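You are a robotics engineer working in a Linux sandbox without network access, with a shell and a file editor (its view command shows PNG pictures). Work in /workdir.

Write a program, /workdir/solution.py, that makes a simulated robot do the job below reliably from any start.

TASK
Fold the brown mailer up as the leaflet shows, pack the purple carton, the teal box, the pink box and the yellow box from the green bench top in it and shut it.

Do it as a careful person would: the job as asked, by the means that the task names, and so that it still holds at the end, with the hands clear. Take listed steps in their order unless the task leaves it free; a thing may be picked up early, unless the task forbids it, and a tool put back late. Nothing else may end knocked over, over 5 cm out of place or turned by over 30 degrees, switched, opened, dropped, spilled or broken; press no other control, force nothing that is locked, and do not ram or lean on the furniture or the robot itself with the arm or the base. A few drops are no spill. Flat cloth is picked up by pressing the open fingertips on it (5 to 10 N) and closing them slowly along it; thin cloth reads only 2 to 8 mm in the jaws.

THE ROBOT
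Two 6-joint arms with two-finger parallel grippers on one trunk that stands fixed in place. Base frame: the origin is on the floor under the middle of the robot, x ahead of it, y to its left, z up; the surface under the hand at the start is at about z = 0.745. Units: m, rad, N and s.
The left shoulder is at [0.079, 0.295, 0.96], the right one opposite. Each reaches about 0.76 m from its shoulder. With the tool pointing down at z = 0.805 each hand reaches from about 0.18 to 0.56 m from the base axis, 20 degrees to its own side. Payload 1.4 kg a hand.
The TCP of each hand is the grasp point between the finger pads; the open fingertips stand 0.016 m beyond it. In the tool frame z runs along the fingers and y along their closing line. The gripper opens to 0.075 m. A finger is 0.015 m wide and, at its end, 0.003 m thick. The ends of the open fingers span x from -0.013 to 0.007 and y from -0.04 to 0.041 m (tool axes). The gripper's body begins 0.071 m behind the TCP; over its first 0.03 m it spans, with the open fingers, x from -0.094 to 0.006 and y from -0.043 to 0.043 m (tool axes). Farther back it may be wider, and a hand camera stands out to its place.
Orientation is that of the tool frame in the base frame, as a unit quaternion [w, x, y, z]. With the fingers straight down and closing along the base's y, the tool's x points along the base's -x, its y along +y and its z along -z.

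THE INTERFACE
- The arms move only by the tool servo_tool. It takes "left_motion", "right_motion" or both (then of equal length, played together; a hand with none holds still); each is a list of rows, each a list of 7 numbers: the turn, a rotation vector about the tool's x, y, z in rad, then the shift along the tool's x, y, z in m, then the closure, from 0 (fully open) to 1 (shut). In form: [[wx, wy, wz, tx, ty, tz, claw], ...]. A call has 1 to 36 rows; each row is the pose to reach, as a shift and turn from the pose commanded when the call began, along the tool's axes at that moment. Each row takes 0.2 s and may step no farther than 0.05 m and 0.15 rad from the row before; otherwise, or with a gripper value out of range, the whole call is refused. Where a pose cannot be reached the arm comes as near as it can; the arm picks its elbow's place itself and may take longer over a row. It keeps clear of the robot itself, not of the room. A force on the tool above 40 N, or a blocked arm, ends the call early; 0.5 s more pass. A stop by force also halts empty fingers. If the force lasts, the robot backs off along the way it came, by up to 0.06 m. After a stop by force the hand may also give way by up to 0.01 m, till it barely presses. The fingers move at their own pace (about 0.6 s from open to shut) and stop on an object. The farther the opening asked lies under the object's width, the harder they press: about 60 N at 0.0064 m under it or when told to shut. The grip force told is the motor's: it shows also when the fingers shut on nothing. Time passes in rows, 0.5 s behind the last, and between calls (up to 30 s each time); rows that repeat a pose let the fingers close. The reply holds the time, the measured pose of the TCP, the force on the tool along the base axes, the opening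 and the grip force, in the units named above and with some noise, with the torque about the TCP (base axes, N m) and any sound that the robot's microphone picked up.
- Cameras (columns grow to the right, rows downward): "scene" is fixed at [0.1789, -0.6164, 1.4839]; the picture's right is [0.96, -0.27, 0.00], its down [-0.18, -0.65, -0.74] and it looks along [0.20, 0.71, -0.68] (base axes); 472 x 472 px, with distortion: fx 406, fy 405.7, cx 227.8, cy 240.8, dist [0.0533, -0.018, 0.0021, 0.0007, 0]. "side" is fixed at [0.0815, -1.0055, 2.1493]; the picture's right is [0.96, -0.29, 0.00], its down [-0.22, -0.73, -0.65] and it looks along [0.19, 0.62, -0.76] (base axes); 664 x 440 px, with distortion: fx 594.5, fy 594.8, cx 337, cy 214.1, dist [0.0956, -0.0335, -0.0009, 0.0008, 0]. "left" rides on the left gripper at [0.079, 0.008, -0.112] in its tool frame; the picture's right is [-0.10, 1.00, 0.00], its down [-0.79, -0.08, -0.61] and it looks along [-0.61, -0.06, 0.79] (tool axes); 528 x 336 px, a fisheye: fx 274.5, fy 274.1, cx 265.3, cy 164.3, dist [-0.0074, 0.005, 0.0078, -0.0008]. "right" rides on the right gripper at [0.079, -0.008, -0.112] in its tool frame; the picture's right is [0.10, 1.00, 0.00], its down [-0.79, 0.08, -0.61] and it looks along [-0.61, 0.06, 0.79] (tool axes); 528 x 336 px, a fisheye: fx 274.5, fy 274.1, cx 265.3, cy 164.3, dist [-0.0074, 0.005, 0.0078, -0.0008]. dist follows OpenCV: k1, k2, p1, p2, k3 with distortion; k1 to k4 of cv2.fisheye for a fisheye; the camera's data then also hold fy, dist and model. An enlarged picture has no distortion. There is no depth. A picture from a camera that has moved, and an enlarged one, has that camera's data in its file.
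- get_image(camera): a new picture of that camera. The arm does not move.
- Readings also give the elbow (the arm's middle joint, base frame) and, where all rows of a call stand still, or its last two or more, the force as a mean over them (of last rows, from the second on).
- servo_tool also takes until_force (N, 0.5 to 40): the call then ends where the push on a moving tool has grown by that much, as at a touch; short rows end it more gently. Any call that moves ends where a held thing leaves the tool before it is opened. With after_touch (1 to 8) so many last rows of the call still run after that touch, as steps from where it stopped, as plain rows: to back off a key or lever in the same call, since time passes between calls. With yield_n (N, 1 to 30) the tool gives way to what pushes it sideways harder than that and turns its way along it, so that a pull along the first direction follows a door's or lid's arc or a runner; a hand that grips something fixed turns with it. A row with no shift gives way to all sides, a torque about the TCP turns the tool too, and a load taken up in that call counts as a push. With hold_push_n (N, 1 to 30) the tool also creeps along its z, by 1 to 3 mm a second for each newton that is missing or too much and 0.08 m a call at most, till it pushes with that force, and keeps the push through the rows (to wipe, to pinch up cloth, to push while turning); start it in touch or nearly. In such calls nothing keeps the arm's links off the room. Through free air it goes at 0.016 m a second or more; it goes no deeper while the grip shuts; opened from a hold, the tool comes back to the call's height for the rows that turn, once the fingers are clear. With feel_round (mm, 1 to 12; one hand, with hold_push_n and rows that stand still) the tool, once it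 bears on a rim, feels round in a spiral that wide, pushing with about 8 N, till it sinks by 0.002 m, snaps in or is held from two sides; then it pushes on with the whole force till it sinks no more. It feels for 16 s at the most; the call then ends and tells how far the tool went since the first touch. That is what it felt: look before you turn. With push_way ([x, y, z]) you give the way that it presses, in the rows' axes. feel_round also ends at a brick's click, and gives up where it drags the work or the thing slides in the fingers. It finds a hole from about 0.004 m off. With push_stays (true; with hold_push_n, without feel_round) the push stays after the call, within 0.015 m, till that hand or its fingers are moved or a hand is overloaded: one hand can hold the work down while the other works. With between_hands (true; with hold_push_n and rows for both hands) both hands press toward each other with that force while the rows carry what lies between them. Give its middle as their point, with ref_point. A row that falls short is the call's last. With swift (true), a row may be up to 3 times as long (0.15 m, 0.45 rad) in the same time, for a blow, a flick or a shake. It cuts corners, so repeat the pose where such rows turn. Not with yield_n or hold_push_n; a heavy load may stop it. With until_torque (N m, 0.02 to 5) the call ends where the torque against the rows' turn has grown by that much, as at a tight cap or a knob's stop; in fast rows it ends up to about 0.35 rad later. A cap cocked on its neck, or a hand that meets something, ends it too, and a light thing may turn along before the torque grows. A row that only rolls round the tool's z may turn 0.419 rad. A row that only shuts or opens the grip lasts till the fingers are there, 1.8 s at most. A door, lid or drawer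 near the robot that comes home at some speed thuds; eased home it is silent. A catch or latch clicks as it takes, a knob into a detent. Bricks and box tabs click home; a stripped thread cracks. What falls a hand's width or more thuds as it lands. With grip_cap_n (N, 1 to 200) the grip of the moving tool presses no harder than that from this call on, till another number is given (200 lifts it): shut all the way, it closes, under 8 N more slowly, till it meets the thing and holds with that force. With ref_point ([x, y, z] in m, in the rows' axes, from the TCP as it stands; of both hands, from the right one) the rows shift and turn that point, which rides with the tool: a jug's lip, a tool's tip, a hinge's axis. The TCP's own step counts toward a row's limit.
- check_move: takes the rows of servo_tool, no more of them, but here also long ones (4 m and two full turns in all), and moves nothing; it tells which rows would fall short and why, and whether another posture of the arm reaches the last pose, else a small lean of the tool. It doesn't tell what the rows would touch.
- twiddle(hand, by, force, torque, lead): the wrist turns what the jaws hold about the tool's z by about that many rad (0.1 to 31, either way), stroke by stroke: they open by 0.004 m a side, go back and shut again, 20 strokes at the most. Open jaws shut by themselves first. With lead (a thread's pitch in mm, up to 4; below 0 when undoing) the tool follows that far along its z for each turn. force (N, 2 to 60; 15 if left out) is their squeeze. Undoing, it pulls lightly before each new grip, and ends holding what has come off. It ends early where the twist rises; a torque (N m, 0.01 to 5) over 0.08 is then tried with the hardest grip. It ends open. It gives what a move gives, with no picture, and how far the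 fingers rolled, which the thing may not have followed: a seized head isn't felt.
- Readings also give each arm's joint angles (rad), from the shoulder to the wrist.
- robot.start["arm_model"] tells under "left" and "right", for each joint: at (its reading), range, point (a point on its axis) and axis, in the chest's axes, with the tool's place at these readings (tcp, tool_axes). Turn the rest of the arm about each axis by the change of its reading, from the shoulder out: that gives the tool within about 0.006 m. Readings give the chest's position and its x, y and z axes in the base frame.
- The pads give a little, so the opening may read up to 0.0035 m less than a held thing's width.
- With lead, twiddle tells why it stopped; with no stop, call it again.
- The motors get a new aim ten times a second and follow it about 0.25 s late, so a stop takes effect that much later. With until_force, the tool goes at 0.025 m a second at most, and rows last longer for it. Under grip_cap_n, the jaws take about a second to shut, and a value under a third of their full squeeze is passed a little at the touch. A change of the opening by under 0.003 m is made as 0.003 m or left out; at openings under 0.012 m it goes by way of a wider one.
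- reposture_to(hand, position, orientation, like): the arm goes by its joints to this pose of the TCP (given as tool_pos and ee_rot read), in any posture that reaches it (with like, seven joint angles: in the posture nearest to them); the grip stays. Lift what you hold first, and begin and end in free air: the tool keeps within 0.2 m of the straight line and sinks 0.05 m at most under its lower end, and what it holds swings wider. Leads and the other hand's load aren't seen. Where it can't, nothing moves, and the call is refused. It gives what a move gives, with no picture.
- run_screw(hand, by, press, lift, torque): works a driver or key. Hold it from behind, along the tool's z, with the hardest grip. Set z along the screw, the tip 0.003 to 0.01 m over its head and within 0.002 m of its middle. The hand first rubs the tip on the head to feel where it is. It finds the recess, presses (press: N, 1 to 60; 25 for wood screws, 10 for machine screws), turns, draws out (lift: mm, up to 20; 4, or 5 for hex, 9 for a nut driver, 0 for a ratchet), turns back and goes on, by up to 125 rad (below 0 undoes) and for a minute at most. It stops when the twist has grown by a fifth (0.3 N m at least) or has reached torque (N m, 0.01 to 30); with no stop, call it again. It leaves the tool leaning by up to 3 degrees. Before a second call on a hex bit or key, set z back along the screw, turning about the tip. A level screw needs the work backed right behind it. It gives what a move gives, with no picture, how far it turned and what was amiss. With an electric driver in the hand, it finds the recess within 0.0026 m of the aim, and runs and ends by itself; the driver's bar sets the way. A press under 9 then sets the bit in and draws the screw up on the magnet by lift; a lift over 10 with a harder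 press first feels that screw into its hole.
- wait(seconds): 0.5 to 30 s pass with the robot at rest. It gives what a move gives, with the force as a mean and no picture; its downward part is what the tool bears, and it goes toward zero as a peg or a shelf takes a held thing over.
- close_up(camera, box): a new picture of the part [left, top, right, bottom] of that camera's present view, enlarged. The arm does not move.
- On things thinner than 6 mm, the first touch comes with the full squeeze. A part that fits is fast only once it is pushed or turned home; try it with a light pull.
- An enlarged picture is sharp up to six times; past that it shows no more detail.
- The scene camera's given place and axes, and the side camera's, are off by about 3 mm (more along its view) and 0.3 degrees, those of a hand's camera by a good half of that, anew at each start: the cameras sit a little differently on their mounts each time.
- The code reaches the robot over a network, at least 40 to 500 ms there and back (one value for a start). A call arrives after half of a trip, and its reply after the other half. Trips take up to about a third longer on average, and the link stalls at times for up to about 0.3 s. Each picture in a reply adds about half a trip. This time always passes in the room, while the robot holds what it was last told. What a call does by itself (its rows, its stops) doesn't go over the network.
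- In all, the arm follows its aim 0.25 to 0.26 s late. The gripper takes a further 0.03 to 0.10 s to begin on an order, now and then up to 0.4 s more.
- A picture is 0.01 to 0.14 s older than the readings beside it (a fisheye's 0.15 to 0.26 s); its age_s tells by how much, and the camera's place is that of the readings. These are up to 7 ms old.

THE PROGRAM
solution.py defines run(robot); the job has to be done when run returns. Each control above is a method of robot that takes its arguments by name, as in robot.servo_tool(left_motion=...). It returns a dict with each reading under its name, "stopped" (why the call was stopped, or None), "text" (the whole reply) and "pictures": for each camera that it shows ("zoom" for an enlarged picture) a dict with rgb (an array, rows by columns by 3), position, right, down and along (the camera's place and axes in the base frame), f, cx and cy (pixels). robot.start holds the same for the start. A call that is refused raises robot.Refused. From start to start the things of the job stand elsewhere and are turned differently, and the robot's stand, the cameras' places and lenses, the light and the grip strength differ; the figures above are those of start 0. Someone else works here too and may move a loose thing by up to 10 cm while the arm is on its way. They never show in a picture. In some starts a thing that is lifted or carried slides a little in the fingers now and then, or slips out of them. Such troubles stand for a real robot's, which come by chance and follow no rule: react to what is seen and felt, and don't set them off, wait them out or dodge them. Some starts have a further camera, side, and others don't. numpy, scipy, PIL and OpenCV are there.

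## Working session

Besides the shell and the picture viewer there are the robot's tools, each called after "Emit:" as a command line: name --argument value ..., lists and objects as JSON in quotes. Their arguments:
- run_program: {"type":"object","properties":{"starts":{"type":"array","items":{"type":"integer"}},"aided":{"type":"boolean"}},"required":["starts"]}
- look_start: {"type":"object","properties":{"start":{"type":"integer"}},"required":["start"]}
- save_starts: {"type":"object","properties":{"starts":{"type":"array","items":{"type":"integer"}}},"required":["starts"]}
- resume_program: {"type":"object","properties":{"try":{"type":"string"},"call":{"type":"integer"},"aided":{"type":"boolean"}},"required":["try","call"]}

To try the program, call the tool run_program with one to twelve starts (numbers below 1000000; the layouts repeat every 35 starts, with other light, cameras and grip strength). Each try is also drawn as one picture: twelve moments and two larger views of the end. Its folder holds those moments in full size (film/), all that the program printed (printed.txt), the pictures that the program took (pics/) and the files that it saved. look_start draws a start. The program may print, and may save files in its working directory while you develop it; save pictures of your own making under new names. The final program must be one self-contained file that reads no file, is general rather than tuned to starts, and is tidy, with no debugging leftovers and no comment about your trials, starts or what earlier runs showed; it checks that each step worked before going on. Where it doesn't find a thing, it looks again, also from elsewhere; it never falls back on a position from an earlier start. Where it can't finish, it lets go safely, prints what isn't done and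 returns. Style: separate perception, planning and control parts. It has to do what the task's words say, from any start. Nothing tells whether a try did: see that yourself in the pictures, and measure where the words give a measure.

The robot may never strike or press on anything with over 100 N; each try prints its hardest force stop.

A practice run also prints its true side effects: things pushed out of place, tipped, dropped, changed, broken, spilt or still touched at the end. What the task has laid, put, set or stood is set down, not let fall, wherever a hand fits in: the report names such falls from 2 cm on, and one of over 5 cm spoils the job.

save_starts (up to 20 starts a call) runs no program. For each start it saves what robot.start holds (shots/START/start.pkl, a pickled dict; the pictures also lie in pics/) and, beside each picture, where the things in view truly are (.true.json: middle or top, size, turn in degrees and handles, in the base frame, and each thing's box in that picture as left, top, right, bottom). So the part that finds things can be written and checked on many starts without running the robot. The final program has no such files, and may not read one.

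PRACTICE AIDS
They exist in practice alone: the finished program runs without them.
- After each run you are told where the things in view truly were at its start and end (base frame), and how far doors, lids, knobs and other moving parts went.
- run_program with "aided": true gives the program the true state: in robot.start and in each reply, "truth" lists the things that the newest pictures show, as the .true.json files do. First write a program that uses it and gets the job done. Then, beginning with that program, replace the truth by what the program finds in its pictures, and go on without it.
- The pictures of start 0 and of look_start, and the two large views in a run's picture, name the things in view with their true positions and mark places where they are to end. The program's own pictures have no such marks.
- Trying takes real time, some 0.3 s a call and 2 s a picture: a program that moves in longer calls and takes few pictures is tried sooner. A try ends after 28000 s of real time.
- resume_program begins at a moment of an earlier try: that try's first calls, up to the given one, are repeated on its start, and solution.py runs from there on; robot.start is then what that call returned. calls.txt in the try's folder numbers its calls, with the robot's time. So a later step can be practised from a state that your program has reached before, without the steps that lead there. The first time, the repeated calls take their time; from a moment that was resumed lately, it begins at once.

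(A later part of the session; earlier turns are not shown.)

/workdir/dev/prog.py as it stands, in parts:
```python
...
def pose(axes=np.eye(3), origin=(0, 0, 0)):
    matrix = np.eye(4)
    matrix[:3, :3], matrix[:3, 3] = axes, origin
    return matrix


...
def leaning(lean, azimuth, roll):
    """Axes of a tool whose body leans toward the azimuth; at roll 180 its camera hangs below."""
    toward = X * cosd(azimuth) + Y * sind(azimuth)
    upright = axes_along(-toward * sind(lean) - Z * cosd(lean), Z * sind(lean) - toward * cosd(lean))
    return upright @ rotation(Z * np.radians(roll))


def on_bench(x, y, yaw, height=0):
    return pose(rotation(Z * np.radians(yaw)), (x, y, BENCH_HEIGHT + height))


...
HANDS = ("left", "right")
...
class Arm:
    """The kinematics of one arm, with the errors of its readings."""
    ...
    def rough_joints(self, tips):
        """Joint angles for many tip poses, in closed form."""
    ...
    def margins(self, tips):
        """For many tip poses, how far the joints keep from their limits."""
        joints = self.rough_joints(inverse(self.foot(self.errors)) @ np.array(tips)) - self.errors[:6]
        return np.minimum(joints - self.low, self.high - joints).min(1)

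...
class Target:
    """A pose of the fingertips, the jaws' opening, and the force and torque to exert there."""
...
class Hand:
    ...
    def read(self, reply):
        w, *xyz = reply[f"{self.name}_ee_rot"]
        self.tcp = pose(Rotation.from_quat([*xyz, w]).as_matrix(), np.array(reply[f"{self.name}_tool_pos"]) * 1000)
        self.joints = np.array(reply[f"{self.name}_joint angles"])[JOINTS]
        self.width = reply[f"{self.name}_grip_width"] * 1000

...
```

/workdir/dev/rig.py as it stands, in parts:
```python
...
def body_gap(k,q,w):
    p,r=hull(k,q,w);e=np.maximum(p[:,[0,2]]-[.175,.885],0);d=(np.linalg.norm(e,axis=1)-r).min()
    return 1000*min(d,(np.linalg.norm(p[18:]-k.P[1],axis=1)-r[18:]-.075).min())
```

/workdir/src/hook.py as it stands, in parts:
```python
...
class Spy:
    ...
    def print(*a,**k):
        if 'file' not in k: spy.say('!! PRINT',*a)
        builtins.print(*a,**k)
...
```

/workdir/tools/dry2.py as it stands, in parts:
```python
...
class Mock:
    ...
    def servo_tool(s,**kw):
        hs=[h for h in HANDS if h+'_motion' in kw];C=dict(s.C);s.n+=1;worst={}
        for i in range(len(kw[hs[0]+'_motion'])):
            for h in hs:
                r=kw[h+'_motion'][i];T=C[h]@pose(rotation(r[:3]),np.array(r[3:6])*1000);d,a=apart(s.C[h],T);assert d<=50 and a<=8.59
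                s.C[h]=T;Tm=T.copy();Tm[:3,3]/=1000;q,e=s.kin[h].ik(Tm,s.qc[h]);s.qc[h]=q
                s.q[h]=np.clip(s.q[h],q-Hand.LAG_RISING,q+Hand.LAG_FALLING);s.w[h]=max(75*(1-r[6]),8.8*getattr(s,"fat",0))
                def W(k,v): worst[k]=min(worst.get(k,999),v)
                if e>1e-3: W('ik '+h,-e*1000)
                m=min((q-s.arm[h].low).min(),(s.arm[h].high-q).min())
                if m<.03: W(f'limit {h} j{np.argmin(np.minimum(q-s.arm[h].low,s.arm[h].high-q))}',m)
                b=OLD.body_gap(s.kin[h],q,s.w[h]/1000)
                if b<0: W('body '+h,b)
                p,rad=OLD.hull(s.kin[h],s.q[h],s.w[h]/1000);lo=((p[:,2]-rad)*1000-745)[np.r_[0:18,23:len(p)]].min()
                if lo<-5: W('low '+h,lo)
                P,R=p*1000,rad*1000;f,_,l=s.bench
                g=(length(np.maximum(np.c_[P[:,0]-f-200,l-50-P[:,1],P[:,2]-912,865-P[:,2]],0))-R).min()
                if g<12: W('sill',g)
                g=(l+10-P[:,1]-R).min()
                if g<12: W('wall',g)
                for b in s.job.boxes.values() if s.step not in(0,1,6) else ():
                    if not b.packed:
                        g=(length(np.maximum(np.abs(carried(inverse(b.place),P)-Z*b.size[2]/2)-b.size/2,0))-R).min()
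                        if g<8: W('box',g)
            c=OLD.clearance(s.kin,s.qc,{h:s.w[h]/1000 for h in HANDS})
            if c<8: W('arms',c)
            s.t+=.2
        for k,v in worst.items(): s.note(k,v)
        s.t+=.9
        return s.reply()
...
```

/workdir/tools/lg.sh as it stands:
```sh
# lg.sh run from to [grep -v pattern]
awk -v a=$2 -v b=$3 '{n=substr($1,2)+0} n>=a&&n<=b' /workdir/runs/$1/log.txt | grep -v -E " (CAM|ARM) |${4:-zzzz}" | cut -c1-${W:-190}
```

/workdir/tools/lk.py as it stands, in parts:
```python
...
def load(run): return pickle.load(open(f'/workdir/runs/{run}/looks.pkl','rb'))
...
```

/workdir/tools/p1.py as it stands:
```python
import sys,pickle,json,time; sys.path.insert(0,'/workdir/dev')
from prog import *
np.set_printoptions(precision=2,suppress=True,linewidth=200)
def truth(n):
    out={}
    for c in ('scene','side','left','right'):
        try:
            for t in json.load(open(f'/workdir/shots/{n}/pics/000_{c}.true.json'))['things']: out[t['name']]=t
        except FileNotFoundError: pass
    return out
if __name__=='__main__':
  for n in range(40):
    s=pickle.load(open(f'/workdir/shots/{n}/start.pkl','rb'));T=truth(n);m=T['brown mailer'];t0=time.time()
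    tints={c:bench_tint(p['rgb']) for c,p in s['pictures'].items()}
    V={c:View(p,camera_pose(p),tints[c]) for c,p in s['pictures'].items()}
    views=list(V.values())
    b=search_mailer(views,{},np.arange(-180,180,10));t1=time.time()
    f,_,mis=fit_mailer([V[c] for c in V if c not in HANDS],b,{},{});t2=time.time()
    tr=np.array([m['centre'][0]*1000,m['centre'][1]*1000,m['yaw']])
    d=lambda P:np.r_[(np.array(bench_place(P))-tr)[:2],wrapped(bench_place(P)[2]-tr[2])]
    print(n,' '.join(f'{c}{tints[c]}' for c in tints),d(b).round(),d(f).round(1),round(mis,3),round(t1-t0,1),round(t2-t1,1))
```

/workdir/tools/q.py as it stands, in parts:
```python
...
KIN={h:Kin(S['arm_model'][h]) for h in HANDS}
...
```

```bash
cd /workdir; W=150 sh tools/lg.sh 071_start24 172 182; echo; W=150 sh tools/lg.sh 071_start24 263 271;W=150 sh tools/lg.sh 071_start24 286 324 "let_go|stroke"; echo 1; W=150 sh tools/lg.sh 071_start1 205 213; echo 9; W=150 sh tools/lg.sh 071_start9 205 245 "lift_front"; sed -n '/^110/p;/^212/p' runs/071_start1/calls.txt | cut -c1-200
```

```text
#174 345s LOOK raise_front_wall d(-0.1 -0.4 -0.2) f=10/12 mis 0.005 0.2s 
#175 352s push_front_wall l(-25 32 25)e(-3 -4 -3) r(168 -268 180)e(0 -1 -3) | 
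#176 355s push_front_wall l(-25 32 1)e(-0 -4 1)F(0 0 -20) | 
#177 361s push_front_wall r(52 -141 29)e(-0 -8 -5) | 
#178 362s push_front_wall r(52 -141 7)e(-2 -2 -3) | 
#179 364s push_front_wall r(52 -141 7)e(-0 3 2) | 
#180 365s push_front_wall r(52 -141 7)e(2 -2 -4) | 
#181 368s !! stopped in row 7 (right hand): the arm was blocked (hand on something outside); the commanded pose is now the measured one
#181 368s !! failed push_over stopped in row 7 (right hand): the arm was blocked (hand on something outside); the commanded pose is now the measured o
#181 368s !! PRINT Trying again: stopped in row 7 (right hand): the arm was blocked (hand on something outside); the commanded pose is now the measure
#182 369s let_go l(-26 29 1)e(1 0 1) r(55 -122 17)e(-0 0 0) | f=19

#263 550s LOOK raise_front_wall d(0.4 -1.9 -0.0) f=14/15 mis 0.004 0.2s 
#264 557s push_front_wall l(-25 32 25)e(-9 -7 -5) r(172 -298 180)e(2 -1 1) | 
#265 560s push_front_wall l(-25 32 1)e(-5 -8 -1)F(0 0 -20) | 
#266 565s push_front_wall r(52 -140 29)e(1 -3 -2) | 
#267 567s push_front_wall r(52 -140 7)e(0 3 2) | 
#268 568s push_front_wall r(52 -140 7)e(-0 3 1) | 
#269 570s push_front_wall r(52 -140 7)e(-0 2 1) | 
#270 571s !! stopped in row 4 (left hand): the force on the tool passed its limit at 40 N (the readings are from after the stop); the commanded pose i
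#270 571s !! failed push_over stopped in row 4 (left hand): the force on the tool passed its limit at 40 N (the readings are from after the stop); the
#270 571s !! PRINT Trying again: stopped in row 4 (left hand): the force on the tool passed its limit at 40 N (the readings are from after the stop); 
#271 573s let_go l(-27 25 3)e(-0 1 -0) r(57 -122 12)e(-0 1 0) | 
#286 608s push_front_wall r(52 -141 7)e(0 0 2) | 
#287 610s push_over l(-25 32 1)e(-7 -8 -2)F(-0 -1 -20) r(52 -102 24)e(4 -21 -7)r(-3 -1 0)F(0 2 3) | f=18
#288 612s push_over l(-25 32 1)e(-6 -6 -2)F(-0 -3 -20) r(52 -79 35)e(11 -41 -13)r(-7 -2 -0)F(-0 5 3) | f=23
#289 614s push_over l(-25 32 1)e(-7 0 -3)F(0 -6 -20) r(52 -67 39)e(5 53 43)r(13 0 0)F(-0 10 1) | f=49 M(414 86 1 -39 0)
#290 616s push_over l(-25 32 1)e(-7 -0 -4)F(-0 -3 -20) r(52 -53 42)e(1 28 19)r(7 1 1)F(0 5 -1) | f=42
#291 618s push_over l(-25 32 1)e(-6 0 -3)F(-0 -2 -20) r(52 -37 40)e(-1 11 7)r(3 1 2)F(-0 3 -2) | 
#292 620s push_over l(-25 32 1)e(-6 0 -2)F(0 -1 -20) r(52 -26 32)e(-1 3 -2)F(0 2 -3) | 
#294 635s push_front_wall l(-25 32 1)e(-6 1 -2)F(0 0 -20) r(52 -76 36)e(-0 1 3) | f=40
#295 640s push_front_wall r(173 -310 180)e(3 -4 -3) | 
#296 643s push_front_wall l(-25 32 111)e(2 -0 -5) | 
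#297 647s raise_front_wall l(-148 27 230)e(1 -3 -1) r(116 -233 230)e(-1 -2 2) | 
#303 650s LOOK raise_front_wall d(0.3 -0.1 -0.4) f=37/40 mis 0.006 0.2s 
#304 658s push_front_wall l(-25 32 25)e(-10 -0 -8) r(128 -343 180)e(1 -5 -5) | 
#305 661s push_front_wall l(-25 32 1)e(-10 -2 -3)F(0 0 -20) | 
#306 666s push_front_wall r(52 -125 45)e(-5 -7 -4) | 
#307 668s push_front_wall r(52 -125 23)e(-4 1 0) | 
#308 670s push_front_wall r(52 -125 23)e(-2 1 1) | 
#309 671s push_front_wall r(52 -125 23)e(-1 -0 1) | 
#310 674s push_over l(-25 32 1)e(-9 -1 -2)F(-0 -2 -20) r(52 -79 35)e(4 5 8)F(-0 3 1) | f=74
#311 675s push_over l(-25 32 1)e(-10 -2 -4)F(0 -3 -20) r(52 -67 39)e(4 3 7)F(0 5 0) | f=87
#312 677s push_over l(-25 32 1)e(-10 -2 -4)F(-0 -3 -20) r(52 -53 42)e(4 0 3)F(0 5 -1) | f=100
#313 679s push_over l(-25 32 1)e(-10 -1 -4)F(-0 -3 -20) r(52 -37 40)e(2 1 2)F(-0 4 -3) | f=118
#314 681s push_over l(-25 32 1)e(-9 -1 -2)F(0 -2 -20) r(52 -26 32)e(2 0 1)F(-0 3 -5) | f=134
#316 697s push_front_wall l(-25 32 1)e(-10 -0 -3)F(0 0 -20) r(52 -76 36)e(0 1 2) | f=80
#317 702s push_front_wall r(128 -343 180)e(1 -3 -1) | 
#318 705s push_front_wall l(-25 32 111)e(1 9 -4) | 
#319 710s raise_front_wall l(-149 31 230)e(0 -5 -3) r(81 -259 230)e(-1 -1 1) | 
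#324 711s LOOK raise_front_wall d(-0.0 -0.9 -0.4) f=80/80 mis 0.004 0.2s 
#324 711s == STEP raise the back wall | 
1
#205 340s push_front_wall l(-25 32 1)e(-0 -2 1)F(0 0 -20) | 
#206 345s push_front_wall r(52 -141 29)e(-2 -9 -4) | 
#207 346s push_front_wall r(52 -141 7)e(-4 -1 -1) | 
#208 347s push_front_wall r(52 -141 7)e(-2 -1 -2) | 
#209 348s push_front_wall r(52 -141 7)e(-2 0 1) | 
#210 350s push_over l(-25 32 1)e(-1 -2 2)F(0 -1 -20) r(52 -102 24)e(0 -21 -8)r(-4 0 0)F(0 2 3) | f=18
#211 352s push_over l(-25 32 1)e(-1 -1 1)F(-0 -3 -20) r(52 -79 35)e(4 -42 -15)r(-9 -1 -0)F(-0 6 3) | f=22
#212 354s !! stopped in row 4 (left hand): the force on the tool passed its limit at 40 N (the readings are from after the stop); the commanded pose i
#212 354s !! failed push_over stopped in row 4 (left hand): the force on the tool passed its limit at 40 N (the readings are from after the stop); the
#212 354s !! PRINT Trying again: stopped in row 4 (left hand): the force on the tool passed its limit at 40 N (the readings are from after the stop); 
#213 355s let_go l(-25 39 2)e(1 -0 0) r(69 -83 43)e(-0 -2 -1) | f=20 M(398 54 1 -38 0)
9
#205 383s push_front_wall r(52 -140 29)e(-1 -9 -6) | 
#206 385s push_front_wall r(52 -140 7)e(-2 -0 -1) | 
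#207 386s push_front_wall r(52 -140 7)e(-0 1 2) | 
#208 388s push_over l(-25 32 1)e(1 2 3)F(0 -1 -20) r(52 -102 24)e(7 -22 -8)r(-4 -1 -0)F(-0 2 3) | f=19
#209 390s push_over l(-25 32 1)e(-1 5 1)F(-0 -3 -20) r(52 -79 35)e(13 -36 -10)r(-8 -3 -1)F(0 5 3) | f=28 M(395 20 1 -43 0)
#210 392s push_over l(-25 32 1)e(-1 11 -0)r(2 1 2)F(0 -6 -20) r(52 -67 39)e(16 32 24)r(7 -3 -1)F(0 10 1) | f=95 M(404 25 1 -38 0)
#211 393s push_over l(-25 32 1)e(-1 12 -0)r(2 0 2)F(-0 -4 -20) r(52 -53 42)e(10 45 30)r(10 -2 1)F(0 7 -2) | f=46
#212 395s push_over l(-25 32 1)e(1 13 2)r(2 0 2)F(-0 -2 -20) r(52 -37 40)e(9 13 5)r(2 -2 1)F(0 3 -2) | 
#213 396s push_over l(-25 32 1)e(1 12 2)r(2 0 2)F(0 -1 -20) r(52 -26 32)e(9 4 -2)F(0 2 -3) | 
#215 412s push_front_wall l(-25 32 1)e(1 12 2)r(2 0 2)F(0 0 -20) r(52 -76 36)e(7 4 3) | f=40
#216 417s push_front_wall r(137 -258 180)e(-1 0 -2) | 
#217 420s push_front_wall l(-25 32 111)e(4 8 -1) | 
#218 424s raise_front_wall l(-185 77 230)e(0 -2 3) r(80 -181 230)e(2 2 1) | 
#223 425s LOOK raise_front_wall d(0.6 -0.6 0.1) f=39/40 mis 0.002 0.2s 
#224 432s push_front_wall l(-25 32 25)e(-4 -2 -2) r(93 -288 180)e(-2 -0 -1) | 
#225 434s push_front_wall l(-25 32 1)e(0 1 2)F(0 0 -20) | 
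#226 440s push_front_wall r(52 -124 45)e(-3 -5 -7) | 
#227 441s push_front_wall r(52 -124 23)e(-2 1 -3) | 
#228 442s push_front_wall r(52 -124 23)e(-3 -1 -2) | 
#229 444s push_front_wall r(52 -124 23)e(-2 -2 -0) | 
#230 446s push_over l(-25 32 1)e(-0 1 3)F(0 -2 -20) r(52 -79 35)e(2 8 4)F(-0 3 1) | f=76
#231 448s push_over l(-25 32 1)e(-1 1 2)F(-0 -3 -20) r(52 -67 39)e(2 3 0)F(-0 5 0) | f=88
#232 449s push_over l(-25 32 1)e(-1 1 2)F(0 -3 -20) r(52 -53 42)e(2 -1 -3)F(0 5 -1) | f=101
#233 451s push_over l(-25 32 1)e(-1 1 2)F(0 -3 -20) r(52 -37 40)e(1 -3 -4)F(0 4 -3) | f=120
#234 452s push_over l(-25 32 1)e(-1 1 2)F(-0 -2 -20) r(52 -26 32)e(1 -5 -3)F(-0 3 -4) | Lfe=-3 f=137 Rfe=-3
#236 468s push_front_wall l(-25 32 1)e(1 0 3)F(0 0 -20) r(52 -76 36)e(-0 1 0) | Lfe=-1 f=82 Rfe=-1
#237 474s push_front_wall r(93 -288 180)e(0 0 1) | 
#238 476s push_front_wall l(-25 32 111)e(3 1 3) | 
#239 480s raise_front_wall l(-180 88 230)e(-1 -0 5) r(47 -204 230)e(1 2 1) | 
#245 483s LOOK raise_front_wall d(0.8 -0.1 -0.0) f=81/82 mis 0.002 0.2s 
#245 483s == STEP raise the back wall | 
110 168.5 s servo_tool
212 353.9 s servo_tool
```

```bash
cd /workdir; W=170 sh tools/lg.sh 071_start24 450 478 "let_go"; echo 9;  W=170 sh tools/lg.sh 071_start9 365 381 "let_go"; echo 1; W=170 sh tools/lg.sh 071_start1 106 111;  W=170 sh tools/lg.sh 071_start1 316 330 ; echo 14; W=170 sh tools/lg.sh 071_start14 284 294
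```

```text
#450 1058s LOOK fold_ears d(-1.0 -0.5 0.1) f=85/90 b=63/64 Rfe=92/97 Rbe=80/85 mis 0.002 0.8s 
#450 1058s == STEP roll the side walls in | 
#451 1065s hold_back_ear l(-262 -89 180)e(-1 2 -1) | 
#452 1069s grasp l(-94 48 39)e(3 -1 -2) | f=81
#453 1070s grasp l(-94 48 39)e(-1 -4 -3) | 
#454 1072s grasp l(-94 48 39)e(-2 0 -3) | 
#455 1074s shut l(-94 48 39)e(-1 2 -2)w2.0 | Lbe=92
#456 1075s bring l(-89 38 39)e(-1 -8 -4)w2.0 | b=73 M(379 1 1 -90 0)
#457 1076s bring l(-93 41 37)e(1 -2 -2)F(0 0 -4)w2.0 | Lbe=95 M(385 2 2 -90 0)
#461 1078s LOOK hold_back_ear d(-0.0 -2.1 1.0) b=73/74 mis 0.003 0.1s 
#462 1085s roll_side l(-98 41 54)e(-6 -1 -3)w2.0 r(275 -10 14)e(1 4 4) | b=69 Lbe=74 Lwing=-2 lid=-3 M(415 -5 13 -70 4)
#463 1087s roll_side r(215 -10 14)e(-5 1 1) | 
#464 1088s roll_side l(-93 41 37)e(8 4 -2)r(0 -3 2)F(0 0 -9)w2.2 r(212 -10 26)e(-2 2 2) | b=74 Lbe=82 M(414 -18 2 -74 0)
#465 1093s roll_side l(-93 32 30)e(6 -1 -1)F(0 0 -9)w2.0 r(71 -10 103)e(-3 -3 -3)F(-0 0 -1) | b=90 Lbe=79 M(411 -15 5 -72 2)
#466 1097s roll_side r(90 -10 26)e(24 -26 -8)r(-5 -5 -0)F(1 0 -3) | Rfe=92 f=14 Lbe=73 M(424 -5 1 -65 0)
#467 1099s roll_side r(95 -10 38)e(1 1 3) | f=39
#467 1099s !! PRINT Trying again: the right side wall is not between the fingers.
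#473 1113s roll_sides l(-201 -63 230)e(-0 2 2) r(169 -69 230)e(-3 2 2) | 
#478 1114s LOOK roll_sides d(0.6 -1.1 -0.5) Router=2/0 Rtop=-2/0 Rinner=0/0 f=45/39 b=79/80 mis 0.002 0.7s 
9
#365 778s LOOK fold_ears d(-0.5 0.4 -0.6) f=81/90 b=67/66 Rfe=85/88 Rbe=88/88 mis 0.004 0.6s 
#365 778s == STEP roll the side walls in | 
#366 784s hold_back_ear l(-263 -89 180)e(1 -1 -0) | 
#367 787s grasp l(-93 45 39)e(4 0 1) | f=82
#368 788s grasp l(-93 45 39)e(0 0 1) | 
#369 790s shut l(-93 45 39)e(-0 0 1)w2.2 | 
#370 791s bring l(-89 38 39)e(1 -2 -0)w2.2 | b=73 M(388 3 2 -89 0)
#371 793s bring l(-93 41 37)e(0 -1 2)F(0 0 -4)w2.2 | 
#375 794s LOOK hold_back_ear d(-0.0 -0.6 -0.5) b=74/74 mis 0.004 0.1s 
#376 800s roll_side l(-98 41 54)e(-2 -1 -1)w2.2 r(275 -10 14)e(-0 -1 -0) | Lbe=72 b=69 lid=-2 M(425 -9 10 -68 3)
#377 802s roll_side r(215 -10 14)e(-2 -1 -2) | 
#378 803s roll_side l(-93 41 37)e(6 7 2)r(1 -3 2)F(0 0 -9)w2.2 r(212 -10 26)e(-1 -0 -1) | Lbe=81 b=74 M(424 -17 2 -73 0)
#379 808s roll_side l(-93 32 30)e(6 4 2)r(1 -3 1)F(0 0 -9)w2.2 r(71 -10 103)e(-2 -2 -2)F(-0 -0 -1) | Louter=3 b=90 M(421 -16 6 -73 3)
#380 811s roll_side r(90 -10 26)e(18 -20 -9)r(-4 -4 -0)F(1 0 -3) | Louter=0 f=12 Lbe=72 Lwing=-2 M(437 -5 1 -64 0)
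#381 813s roll_side r(95 -10 38)e(-2 2 1) | f=37
#381 813s !! PRINT Trying again: the right side wall is not between the fingers.
1
#106 160s transfer l(41 27 8)e(-1 1 -0)w38.8 | 
#107 165s transfer l(-366 167 32)e(-5 5 3)w38.8 | te(443 446 35 105 3)
#108 166s set_down l(-366 167 4)e(-3 -2 4)F(0 0 -2)w38.8 | te(438 443 8 105 1)
#109 168s set_down l(-366 167 3)e(-2 -1 5)F(0 0 -5)w38.8 | 
#110 168s !! stopped in row 2 (left hand): the force on the tool passed its limit at 40 N (the readings are from after the stop); the commanded pose is now the measured o
#110 168s !! failed set_down stopped in row 2 (left hand): the force on the tool passed its limit at 40 N (the readings are from after the stop); the commanded pose is no
#110 168s !! PRINT Trying again: stopped in row 2 (left hand): the force on the tool passed its limit at 40 N (the readings are from after the stop); the commanded pose i
#111 169s let_go l(-366 164 2)e(0 0 -0) r(310 -84 185)e(-0 -0 0) | 
#319 598s LOOK fold_ears d(0.7 -1.2 -0.4) b=74/74 mis 0.004 0.1s 
#320 602s fold_ear l(-135 -74 20)e(2 -16 -8)r(-2 1 -3) | f=91
#321 605s fold_ear l(-63 -34 20)e(3 -7 -6)F(1 -1 -0) | Lfe=172
#323 611s fold_ear l(-122 -29 20)e(-0 -11 -8) | Lfe=98
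#324 613s fold_ear l(-192 -29 100)e(1 3 -2) | 
#325 618s fold_ear l(-135 79 16)e(-13 -4 -5) | M(385 -2 1 -92 0)
#326 622s fold_ear l(-63 42 28)e(5 -6 -7)F(1 1 -0) | Lbe=-7 b=66
#328 638s fold_ear l(-122 34 27)e(1 -9 -7) | Lbe=-0
#329 640s fold_ear l(-192 34 107)e(6 -1 -7) | 
#330 643s fold_ears l(-265 -80 180)e(8 -4 0) | 
14
#284 601s bring r(63 -92 29)e(2 4 -1)w2.0 | f=87 M(399 4 3 -91 1)
#285 603s bring r(65 -59 27)e(3 -5 -1)F(0 0 -14)w2.0 | f=91 b=76 M(390 2 2 -91 0)
#289 604s LOOK fold_ears d(-0.4 -1.9 -0.6) b=76/76 mis 0.004 0.1s 
#290 609s fold_ear l(-135 -74 20)e(-4 -11 -4)r(-2 2 -2) | 
#291 612s fold_ear l(-63 -34 20)e(-5 -7 -4)F(1 -1 -0) | Lfe=172
#293 618s fold_ear l(-122 -29 20)e(-5 -7 -2) | Lfe=98
#294 620s fold_ear l(-192 -29 100)e(-3 1 0) | 
#294 620s !! failed fold_ear a pose is out of reach
#294 620s !! PRINT Trying again: a pose is out of reach.
```

```bash
cd /workdir; cat dev/shape.py | cut -c1-220 | head -60; cat tools/q.py | cut -c1-240; sed -n 55,57p dev/ops.py
```

```text
from rig import *
def _grid(poly,step=3):
    poly=np.array(poly,np.float32);lo,hi=poly.min(0),poly.max(0)
    P=[(x,y) for x in np.arange(lo[0]+1,hi[0],step*2) for y in np.arange(lo[1]+1,hi[1],step*2) if cv2.pointPolygonTest(poly,(float(x),float(y)),False)>0]
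    for a,b in zip(poly,np.roll(poly,-1,0)):
        k=int(np.linalg.norm(b-a)/step)+1;P+=[a+(b-a)*i/k for i in range(k)]
    return np.c_[np.array(P),np.zeros(len(P))]
GRID={n:_grid(v[1]) for n,v in PANELS.items()}
def hand_sdf(p,w):
    """p in the tip frame (mm); distances to fingers, body, camera"""
    x,y,d=p[:,0],np.abs(p[:,1])-w/2,-p[:,2]
    t=np.interp(d,[0,28,70,87],[2.5,7,25,25]);fl=np.interp(d,[0,8,87],[6,8,88])
    fing=np.max([-d,d-87,x-7,(-x-fl)*.73,-y,(y-t)*.95],0)
    body=np.max([87-d,d-117,x-8,-x-95,np.abs(p[:,1])-50],0)
    mot=np.max([110-d,d-200,np.hypot(x+44,p[:,1])-36],0)
    stick=np.sqrt((x-np.clip(x,0,90))**2+p[:,1]**2+(d-128)**2)-np.interp(x,[55,75],[8,20])
    return fing,np.minimum(np.minimum(body,mot),stick)
CORN=np.array([[x,y,-d] for x in(8,-95) for y in(-50,50) for d in(87,117)]+[[90+a,c,-128+e] for a,c,e in 20*np.r_[np.eye(3),-np.eye(3)]])
def gaps(T,w,ang):
    """T tip pose in the mailer frame (m) -> {panel: (finger gap, body gap)}, lowest point of body"""
    F=panel_frames(ang);Ti=inv(T);out={}
    for n,P in GRID.items():
        f,b=hand_sdf(tf(Ti@F[n],P/1000)*1000,w);out[n]=(f.min()-1.4,b.min()-1.4)
    low=tf(T,np.vstack([CORN,[[-88,s*(w/2+25),-87] for s in(1,-1)]])/1000)[:,2].min()*1000
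    return out,low
def grasp(panel,ang,p,d,side,tilt=0):
    """tip pose (mailer frame) on a panel: point p, pointing along d (blank axes), tool y along side*normal"""
    z=unit([*d,0]);y=np.array([0,0,side*1.]);return panel_frames(ang)[panel]@pose(np.c_[np.cross(y,z),y,z],[p[0]/1000,p[1]/1000,0])
MODEL=pickle.load(open('/workdir/shots/0/start.pkl','rb'))['arm_model'];KIN={h:Kin(MODEL[h]) for h in H}
def reach(h,Ts,w=10,q=None):
    """joint margin, trunk gap, lowest link, joint path"""
    k=KIN[h];qs=[];m=9;bd=999;lo=999
    for i,T in enumerate(Ts):
        T=T@pose(p=-TIP)
        if q is None:
            best=None
            for s6 in(0,1.4,-1.4):
                qq,e=k.ik(T,QMID+[0,0,0,0,0,s6],50)
                if e<1e-3: best=qq;break
            if best is None: return -1,0,0,[]
            q=best
        q,e=k.ik(T,q,30)
        if e>1e-3: return -1+i/len(Ts)*.9,0,0,qs
        qs.append(q);m=min(m,(q-k.rng[:,0]-[0,0,.45,0,0,0]).min(),(k.rng[:,1]-q).min());bd=min(bd,body_gap(k,q,w/1000));p,r=hull(k,q,0);lo=min(lo,(p[:18,2]-r[:18]+.01).min()*1000-745)
    return m,bd,lo,qs
import sys,pickle; sys.path.insert(0,'/workdir/dev')
from prog import *
import prog
np.set_printoptions(precision=2,suppress=True,linewidth=200)
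S=pickle.load(open('/workdir/shots/0/start.pkl','rb'));A={h:Arm(h,S) for h in HANDS}
def show(h,W,ts):
    q,m=A[h].rough_joints(np.array([W@t.tip for t in ts])),A[h].margins([W@t.tip for t in ts])
    for t,a,b in zip(ts,q,m): print((W@t.tip)[:3,3].round(),a,round(b,2))
import rig as OLD
from arm import Kin
KIN={h:Kin(S['arm_model'][h]) for h in HANDS}
def stats(h,ts,W=np.eye(4)):
    q,m=A[h].rough_joints(np.array([W@t.tip for t in ts])),A[h].margins([W@t.tip for t in ts])
    body=min(OLD.body_gap(KIN[h],a,(t.opening or 0)/1000) for a,t in zip(q,ts))
    low=min(((lambda p,r:((p[:,2]-r)*1000-745)[np.r_[0:18,23:len(p)]].min())(*OLD.hull(KIN[h],a,0))) for a in q)
    return f'm {m.min():.2f}@{m.argmin()} body {body:.0f} low {low:.0f}'
def arms(L,R,W=np.eye(4)):
    q={h:A[h].rough_joints(np.array([W@t.tip for t in ts])) for h,ts in (('left',L),('right',R))}
    n=max(len(L),len(R))
    return round(min(OLD.clearance(KIN,{h:q[h][min(i,len(q[h])-1)] for h in HANDS},{'left':(L[min(i,len(L)-1)].opening or 0)/1000,'right':(R[min(i,len(R)-1)].opening or 0)/1000}) for i in range(n)))
def chk(h,W,p,R,ang,w=0,other=None,skip=()):
    m,tab,gap,tr,og,q,X,rad=score(h,W,R[None],p,ang,w,other=other,skip=skip)
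    return f"m{m[0]:.2f} q3 {q[0,2]:.1f} tb{tab[0]:.0f} gp{gap[0]:.0f} tr{tr[0]:.0f} ot{og[0]:.0f}",(X[0],rad)
```

```bash
cd /workdir; python3 - <<'EOF'
import re
s=open('tools/dry2.py').read()
s=s.replace("if m<.03: W(","m2=np.minimum(s.q[h]-s.arm[h].low,s.arm[h].high-s.q[h])\n                if m2.min()<.2 and s.step>1: W(f'near {h} j{m2.argmin()+1}',m2.min())\n                if m<.03: W(")
open('tools/dry2.py','w').write(s)
EOF
python3 -u tools/dry2.py 24 21 2>&1 | grep "^(" | cut -c1-150; grep -h " CAL " runs/071_*/log.txt | cut -c1-260 | head -3; python3 - <<'EOF'
import sys,pickle; sys.path.insert(0,'/workdir/dev')
from prog import *
import glob
np.set_printoptions(precision=2,suppress=True,linewidth=200)
for f in sorted(glob.glob('/workdir/runs/071_*/states.pkl')):
    first,st=pickle.load(open(f,'rb'));s=st[max(st)]
    print(f[18:26],*[np.r_[s['hands'][h][0][:6],s['hands'][h][0][9:12]] for h in HANDS])
a=Arm('left',first);print(a.low,a.high)
EOF
```

```text
('near left j5', 'turn_back_wall:1684/attempt:1671') 1 [(0.18, 24)]
('near left j5', 'shut:1373/turn_back_wall:1685') 1 [(0.18, 24)]
('near right j4', 'release:1380/turn_back_wall:1691') 2 [(0.09, 24), (0.19, 21)]
('near left j5', 'turn_back_wall:1692/attempt:1671') 1 [(0.19, 24)]
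('low left', 'turn_back_wall:1692/attempt:1671') 2 [(-14.45, 21), (-10.59, 24)]
('low left', 'turn_back_wall:1695/attempt:1671') 2 [(-8.77, 21), (-5.47, 24)]
('near left j4', 'fold_ear:1730/attempt:1712') 2 [(0.09, 21), (0.09, 24)]
('near right j4', 'fold_ear:1730/attempt:1712') 2 [(0.09, 21), (0.09, 24)]
('box', 'roll_side:1773/attempt:1744') 1 [(4.65, 24)]
('box', 'roll_side:1775/attempt:1744') 1 [(7.57, 24)]
('near right j4', 'close_lid:1926/attempt:1861') 2 [(0.17, 21), (0.17, 24)]
('near right j4', 'attempt:1862/shut_lid:1864') 2 [(0.18, 21), (0.18, 24)]
('body right', 'pick:1518/transfer:1545') 1 [(-1.85, 21)]
('near right j6', 'turn_back_wall:1682/attempt:1671') 1 [(0.1, 21)]
('near right j6', 'release:1380/turn_back_wall:1691') 1 [(0.07, 21)]
#46 49s CAL True (2.4 8.5 0.3) (0.2 -0.2 0.3 0.2 1.5 1.0 0.7 0.8 2.2 0.0 -0.8 -0.1 -0.6 -0.5 0.1 0.5 0.3 -0.6 0.0 0.3 -0.1 0.8 -0.4 0.1) (-0.2 -0.1 0.2 -0.0 -1.1 -0.2 0.8 0.8 1.0 -0.1 -0.7 -0.4 -1.0 -1.5 0.1 -1.2 0.3 0.5 -0.9 -1.4 -0.0 0.6 -0.3 0.1)
#47 55s CAL True (2.1 -2.9 0.2) (-0.2 -0.1 0.1 -0.0 -1.3 0.3 0.4 0.5 1.9 0.1 0.2 -0.6 1.4 -0.9 0.2 0.1 -0.7 -0.9 -0.1 -1.4 0.0 0.8 -0.3 0.1) (-0.3 0.0 -0.1 0.5 -0.5 -0.2 0.2 1.2 1.4 0.5 -0.2 -0.6 -0.4 -1.7 -0.0 1.4 0.4 -1.8 -0.2 0.1 -0.0 0.8 -0.6 0.1)
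#47 61s CAL True (2.0 -6.0 1.0) (0.5 -0.1 0.3 -0.8 1.1 -0.0 0.5 0.5 1.1 -1.3 -0.3 0.1 0.2 -0.2 0.4 0.1 0.8 -1.6 -0.4 -0.2 -0.1 0.7 -1.0 0.1) (0.4 -0.1 0.4 -0.3 1.1 -0.7 0.5 0.6 1.1 -0.6 0.1 -0.1 -0.5 -1.1 0.3 -1.3 0.7 -0.8 -0.1 -0.6 -0.1 0.7 -0.3 0.0)
start0/s [  0.    -0.01   0.01   0.02   0.05   0.04   0.57 -12.09  -0.82] [ -0.    -0.     0.01  -0.    -0.03  -0.01  -1.56 -11.03  -2.66]
start1/s [-0.   -0.    0.   -0.   -0.04  0.01  1.02  3.51 -3.79] [-0.01  0.   -0.    0.04 -0.01 -0.01  7.2  -3.02 -3.35]
start14/ [  0.01  -0.     0.01  -0.06   0.03  -0.   -19.02  -5.06   0.61] [ 0.01 -0.    0.01 -0.03  0.03 -0.03 -8.62  1.16 -0.76]
start19/ [  0.    -0.     0.01  -0.05   0.02   0.01 -20.49  -3.04  -1.1 ] [  0.01  -0.     0.01  -0.04  -0.02   0.01 -10.5   -8.07  -0.23]
start21/ [-0.   -0.    0.01  0.03  0.01 -0.05 12.07 -6.8  -3.82] [-0.01  0.    0.   -0.01 -0.03  0.03  2.97 -8.53 -1.78]
start24/ [-0.   -0.01  0.03  0.   -0.02  0.01  7.44  2.   -1.5 ] [-0.01 -0.    0.01  0.12 -0.02 -0.   27.02 -1.22 -6.32]
start25/ [ -0.01  -0.01   0.01   0.09   0.02   0.05  24.13 -11.46  -8.06] [ -0.01   0.01  -0.     0.02  -0.03  -0.02  11.13 -12.04  -2.  ]
start9/s [ 0.   -0.    0.01 -0.05 -0.01  0.01 -8.79 -2.22 -0.01] [-0.01  0.    0.01  0.07  0.03 -0.04 18.49  2.54 -1.05]
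[-2.58 -1.54  0.4  -1.54  0.03 -2.06] [3.02 2.06 3.05 1.54 3.11 2.06]
```

```bash
cd /workdir; cat > /tmp/s1.py <<'EOF'
import sys; sys.path.insert(0,'/workdir/tools')
from q import *
import shape
def slope(R):
    # upper silhouette of the finger in the y-z plane, toward +y
    P=lambda d,t,fl:np.array([[x,y,-d] for x in(7,-fl) for y in(t,-t)])@R.T
    a,b=P(3,3,7),P(22,6,22)
    ax=-R[1:,2]/np.linalg.norm(R[1:,2]);n=np.array([ax[1],-ax[0]])
    pa,pb=a[np.argmax(a[:,1:]@n),1:],b[np.argmax(b[:,1:]@n),1:]
    v=pb-pa;return np.degrees(np.arctan2(-v[0],v[1]))
def low(R):
    P=np.vstack([shape.CORN,[[-88,s*25,-87] for s in(1,-1)],[[x,y,0] for x in(-6,7) for y in(-2.5,2.5)]])@R.T
    return P[:-4,2].min(),P[-4:,2].min()
Ws=[on_bench(x,y,yaw) for x,y,yaw in((365,7,-48),(390,40,-36),(365,7,-36),(390,45,-48))]
out=[]
for lean in range(30,66,5):
  for az in range(-90,-29,10):
    for roll in range(0,360,22):
        R=leaning(lean,az,roll);s=slope(R);lo,lt=low(R)
        if s<22 or lo<12: continue
        ts=[Target(pose(R,p),0) for p in((60,-145,7),(60,-145,85),(60,-80,35),(60,-25,32))]
        m=min(A['right'].margins([W@t.tip for t in ts]).min() for W in Ws)
        if m<.2: continue
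        body=min(OLD.body_gap(KIN['right'],a,0) for W in Ws for a in A['right'].rough_joints(np.array([W@t.tip for t in ts])))
        out.append((round(s),lean,az,roll,round(m,2),round(lo),round(lt,1),round(body)))
for o in sorted(out)[::-1][:40]: print(o)
print(slope(leaning(25,-92,90)))
EOF
python3 /tmp/s1.py | sed 's/np.float64//g'
```

```text
(31, 40, -80, 286, (0.21), 19, (-2.6), 1)
(29, 40, -70, 286, (0.32), 19, (-2.6), 2)
(26, 35, -80, 286, (0.26), 29, (-2.3), 7)
(25, 35, -70, 308, (0.31), 15, (-3.2), 32)
(22, 35, -60, 308, (0.43), 15, (-3.2), 31)
14.508281194047127
```

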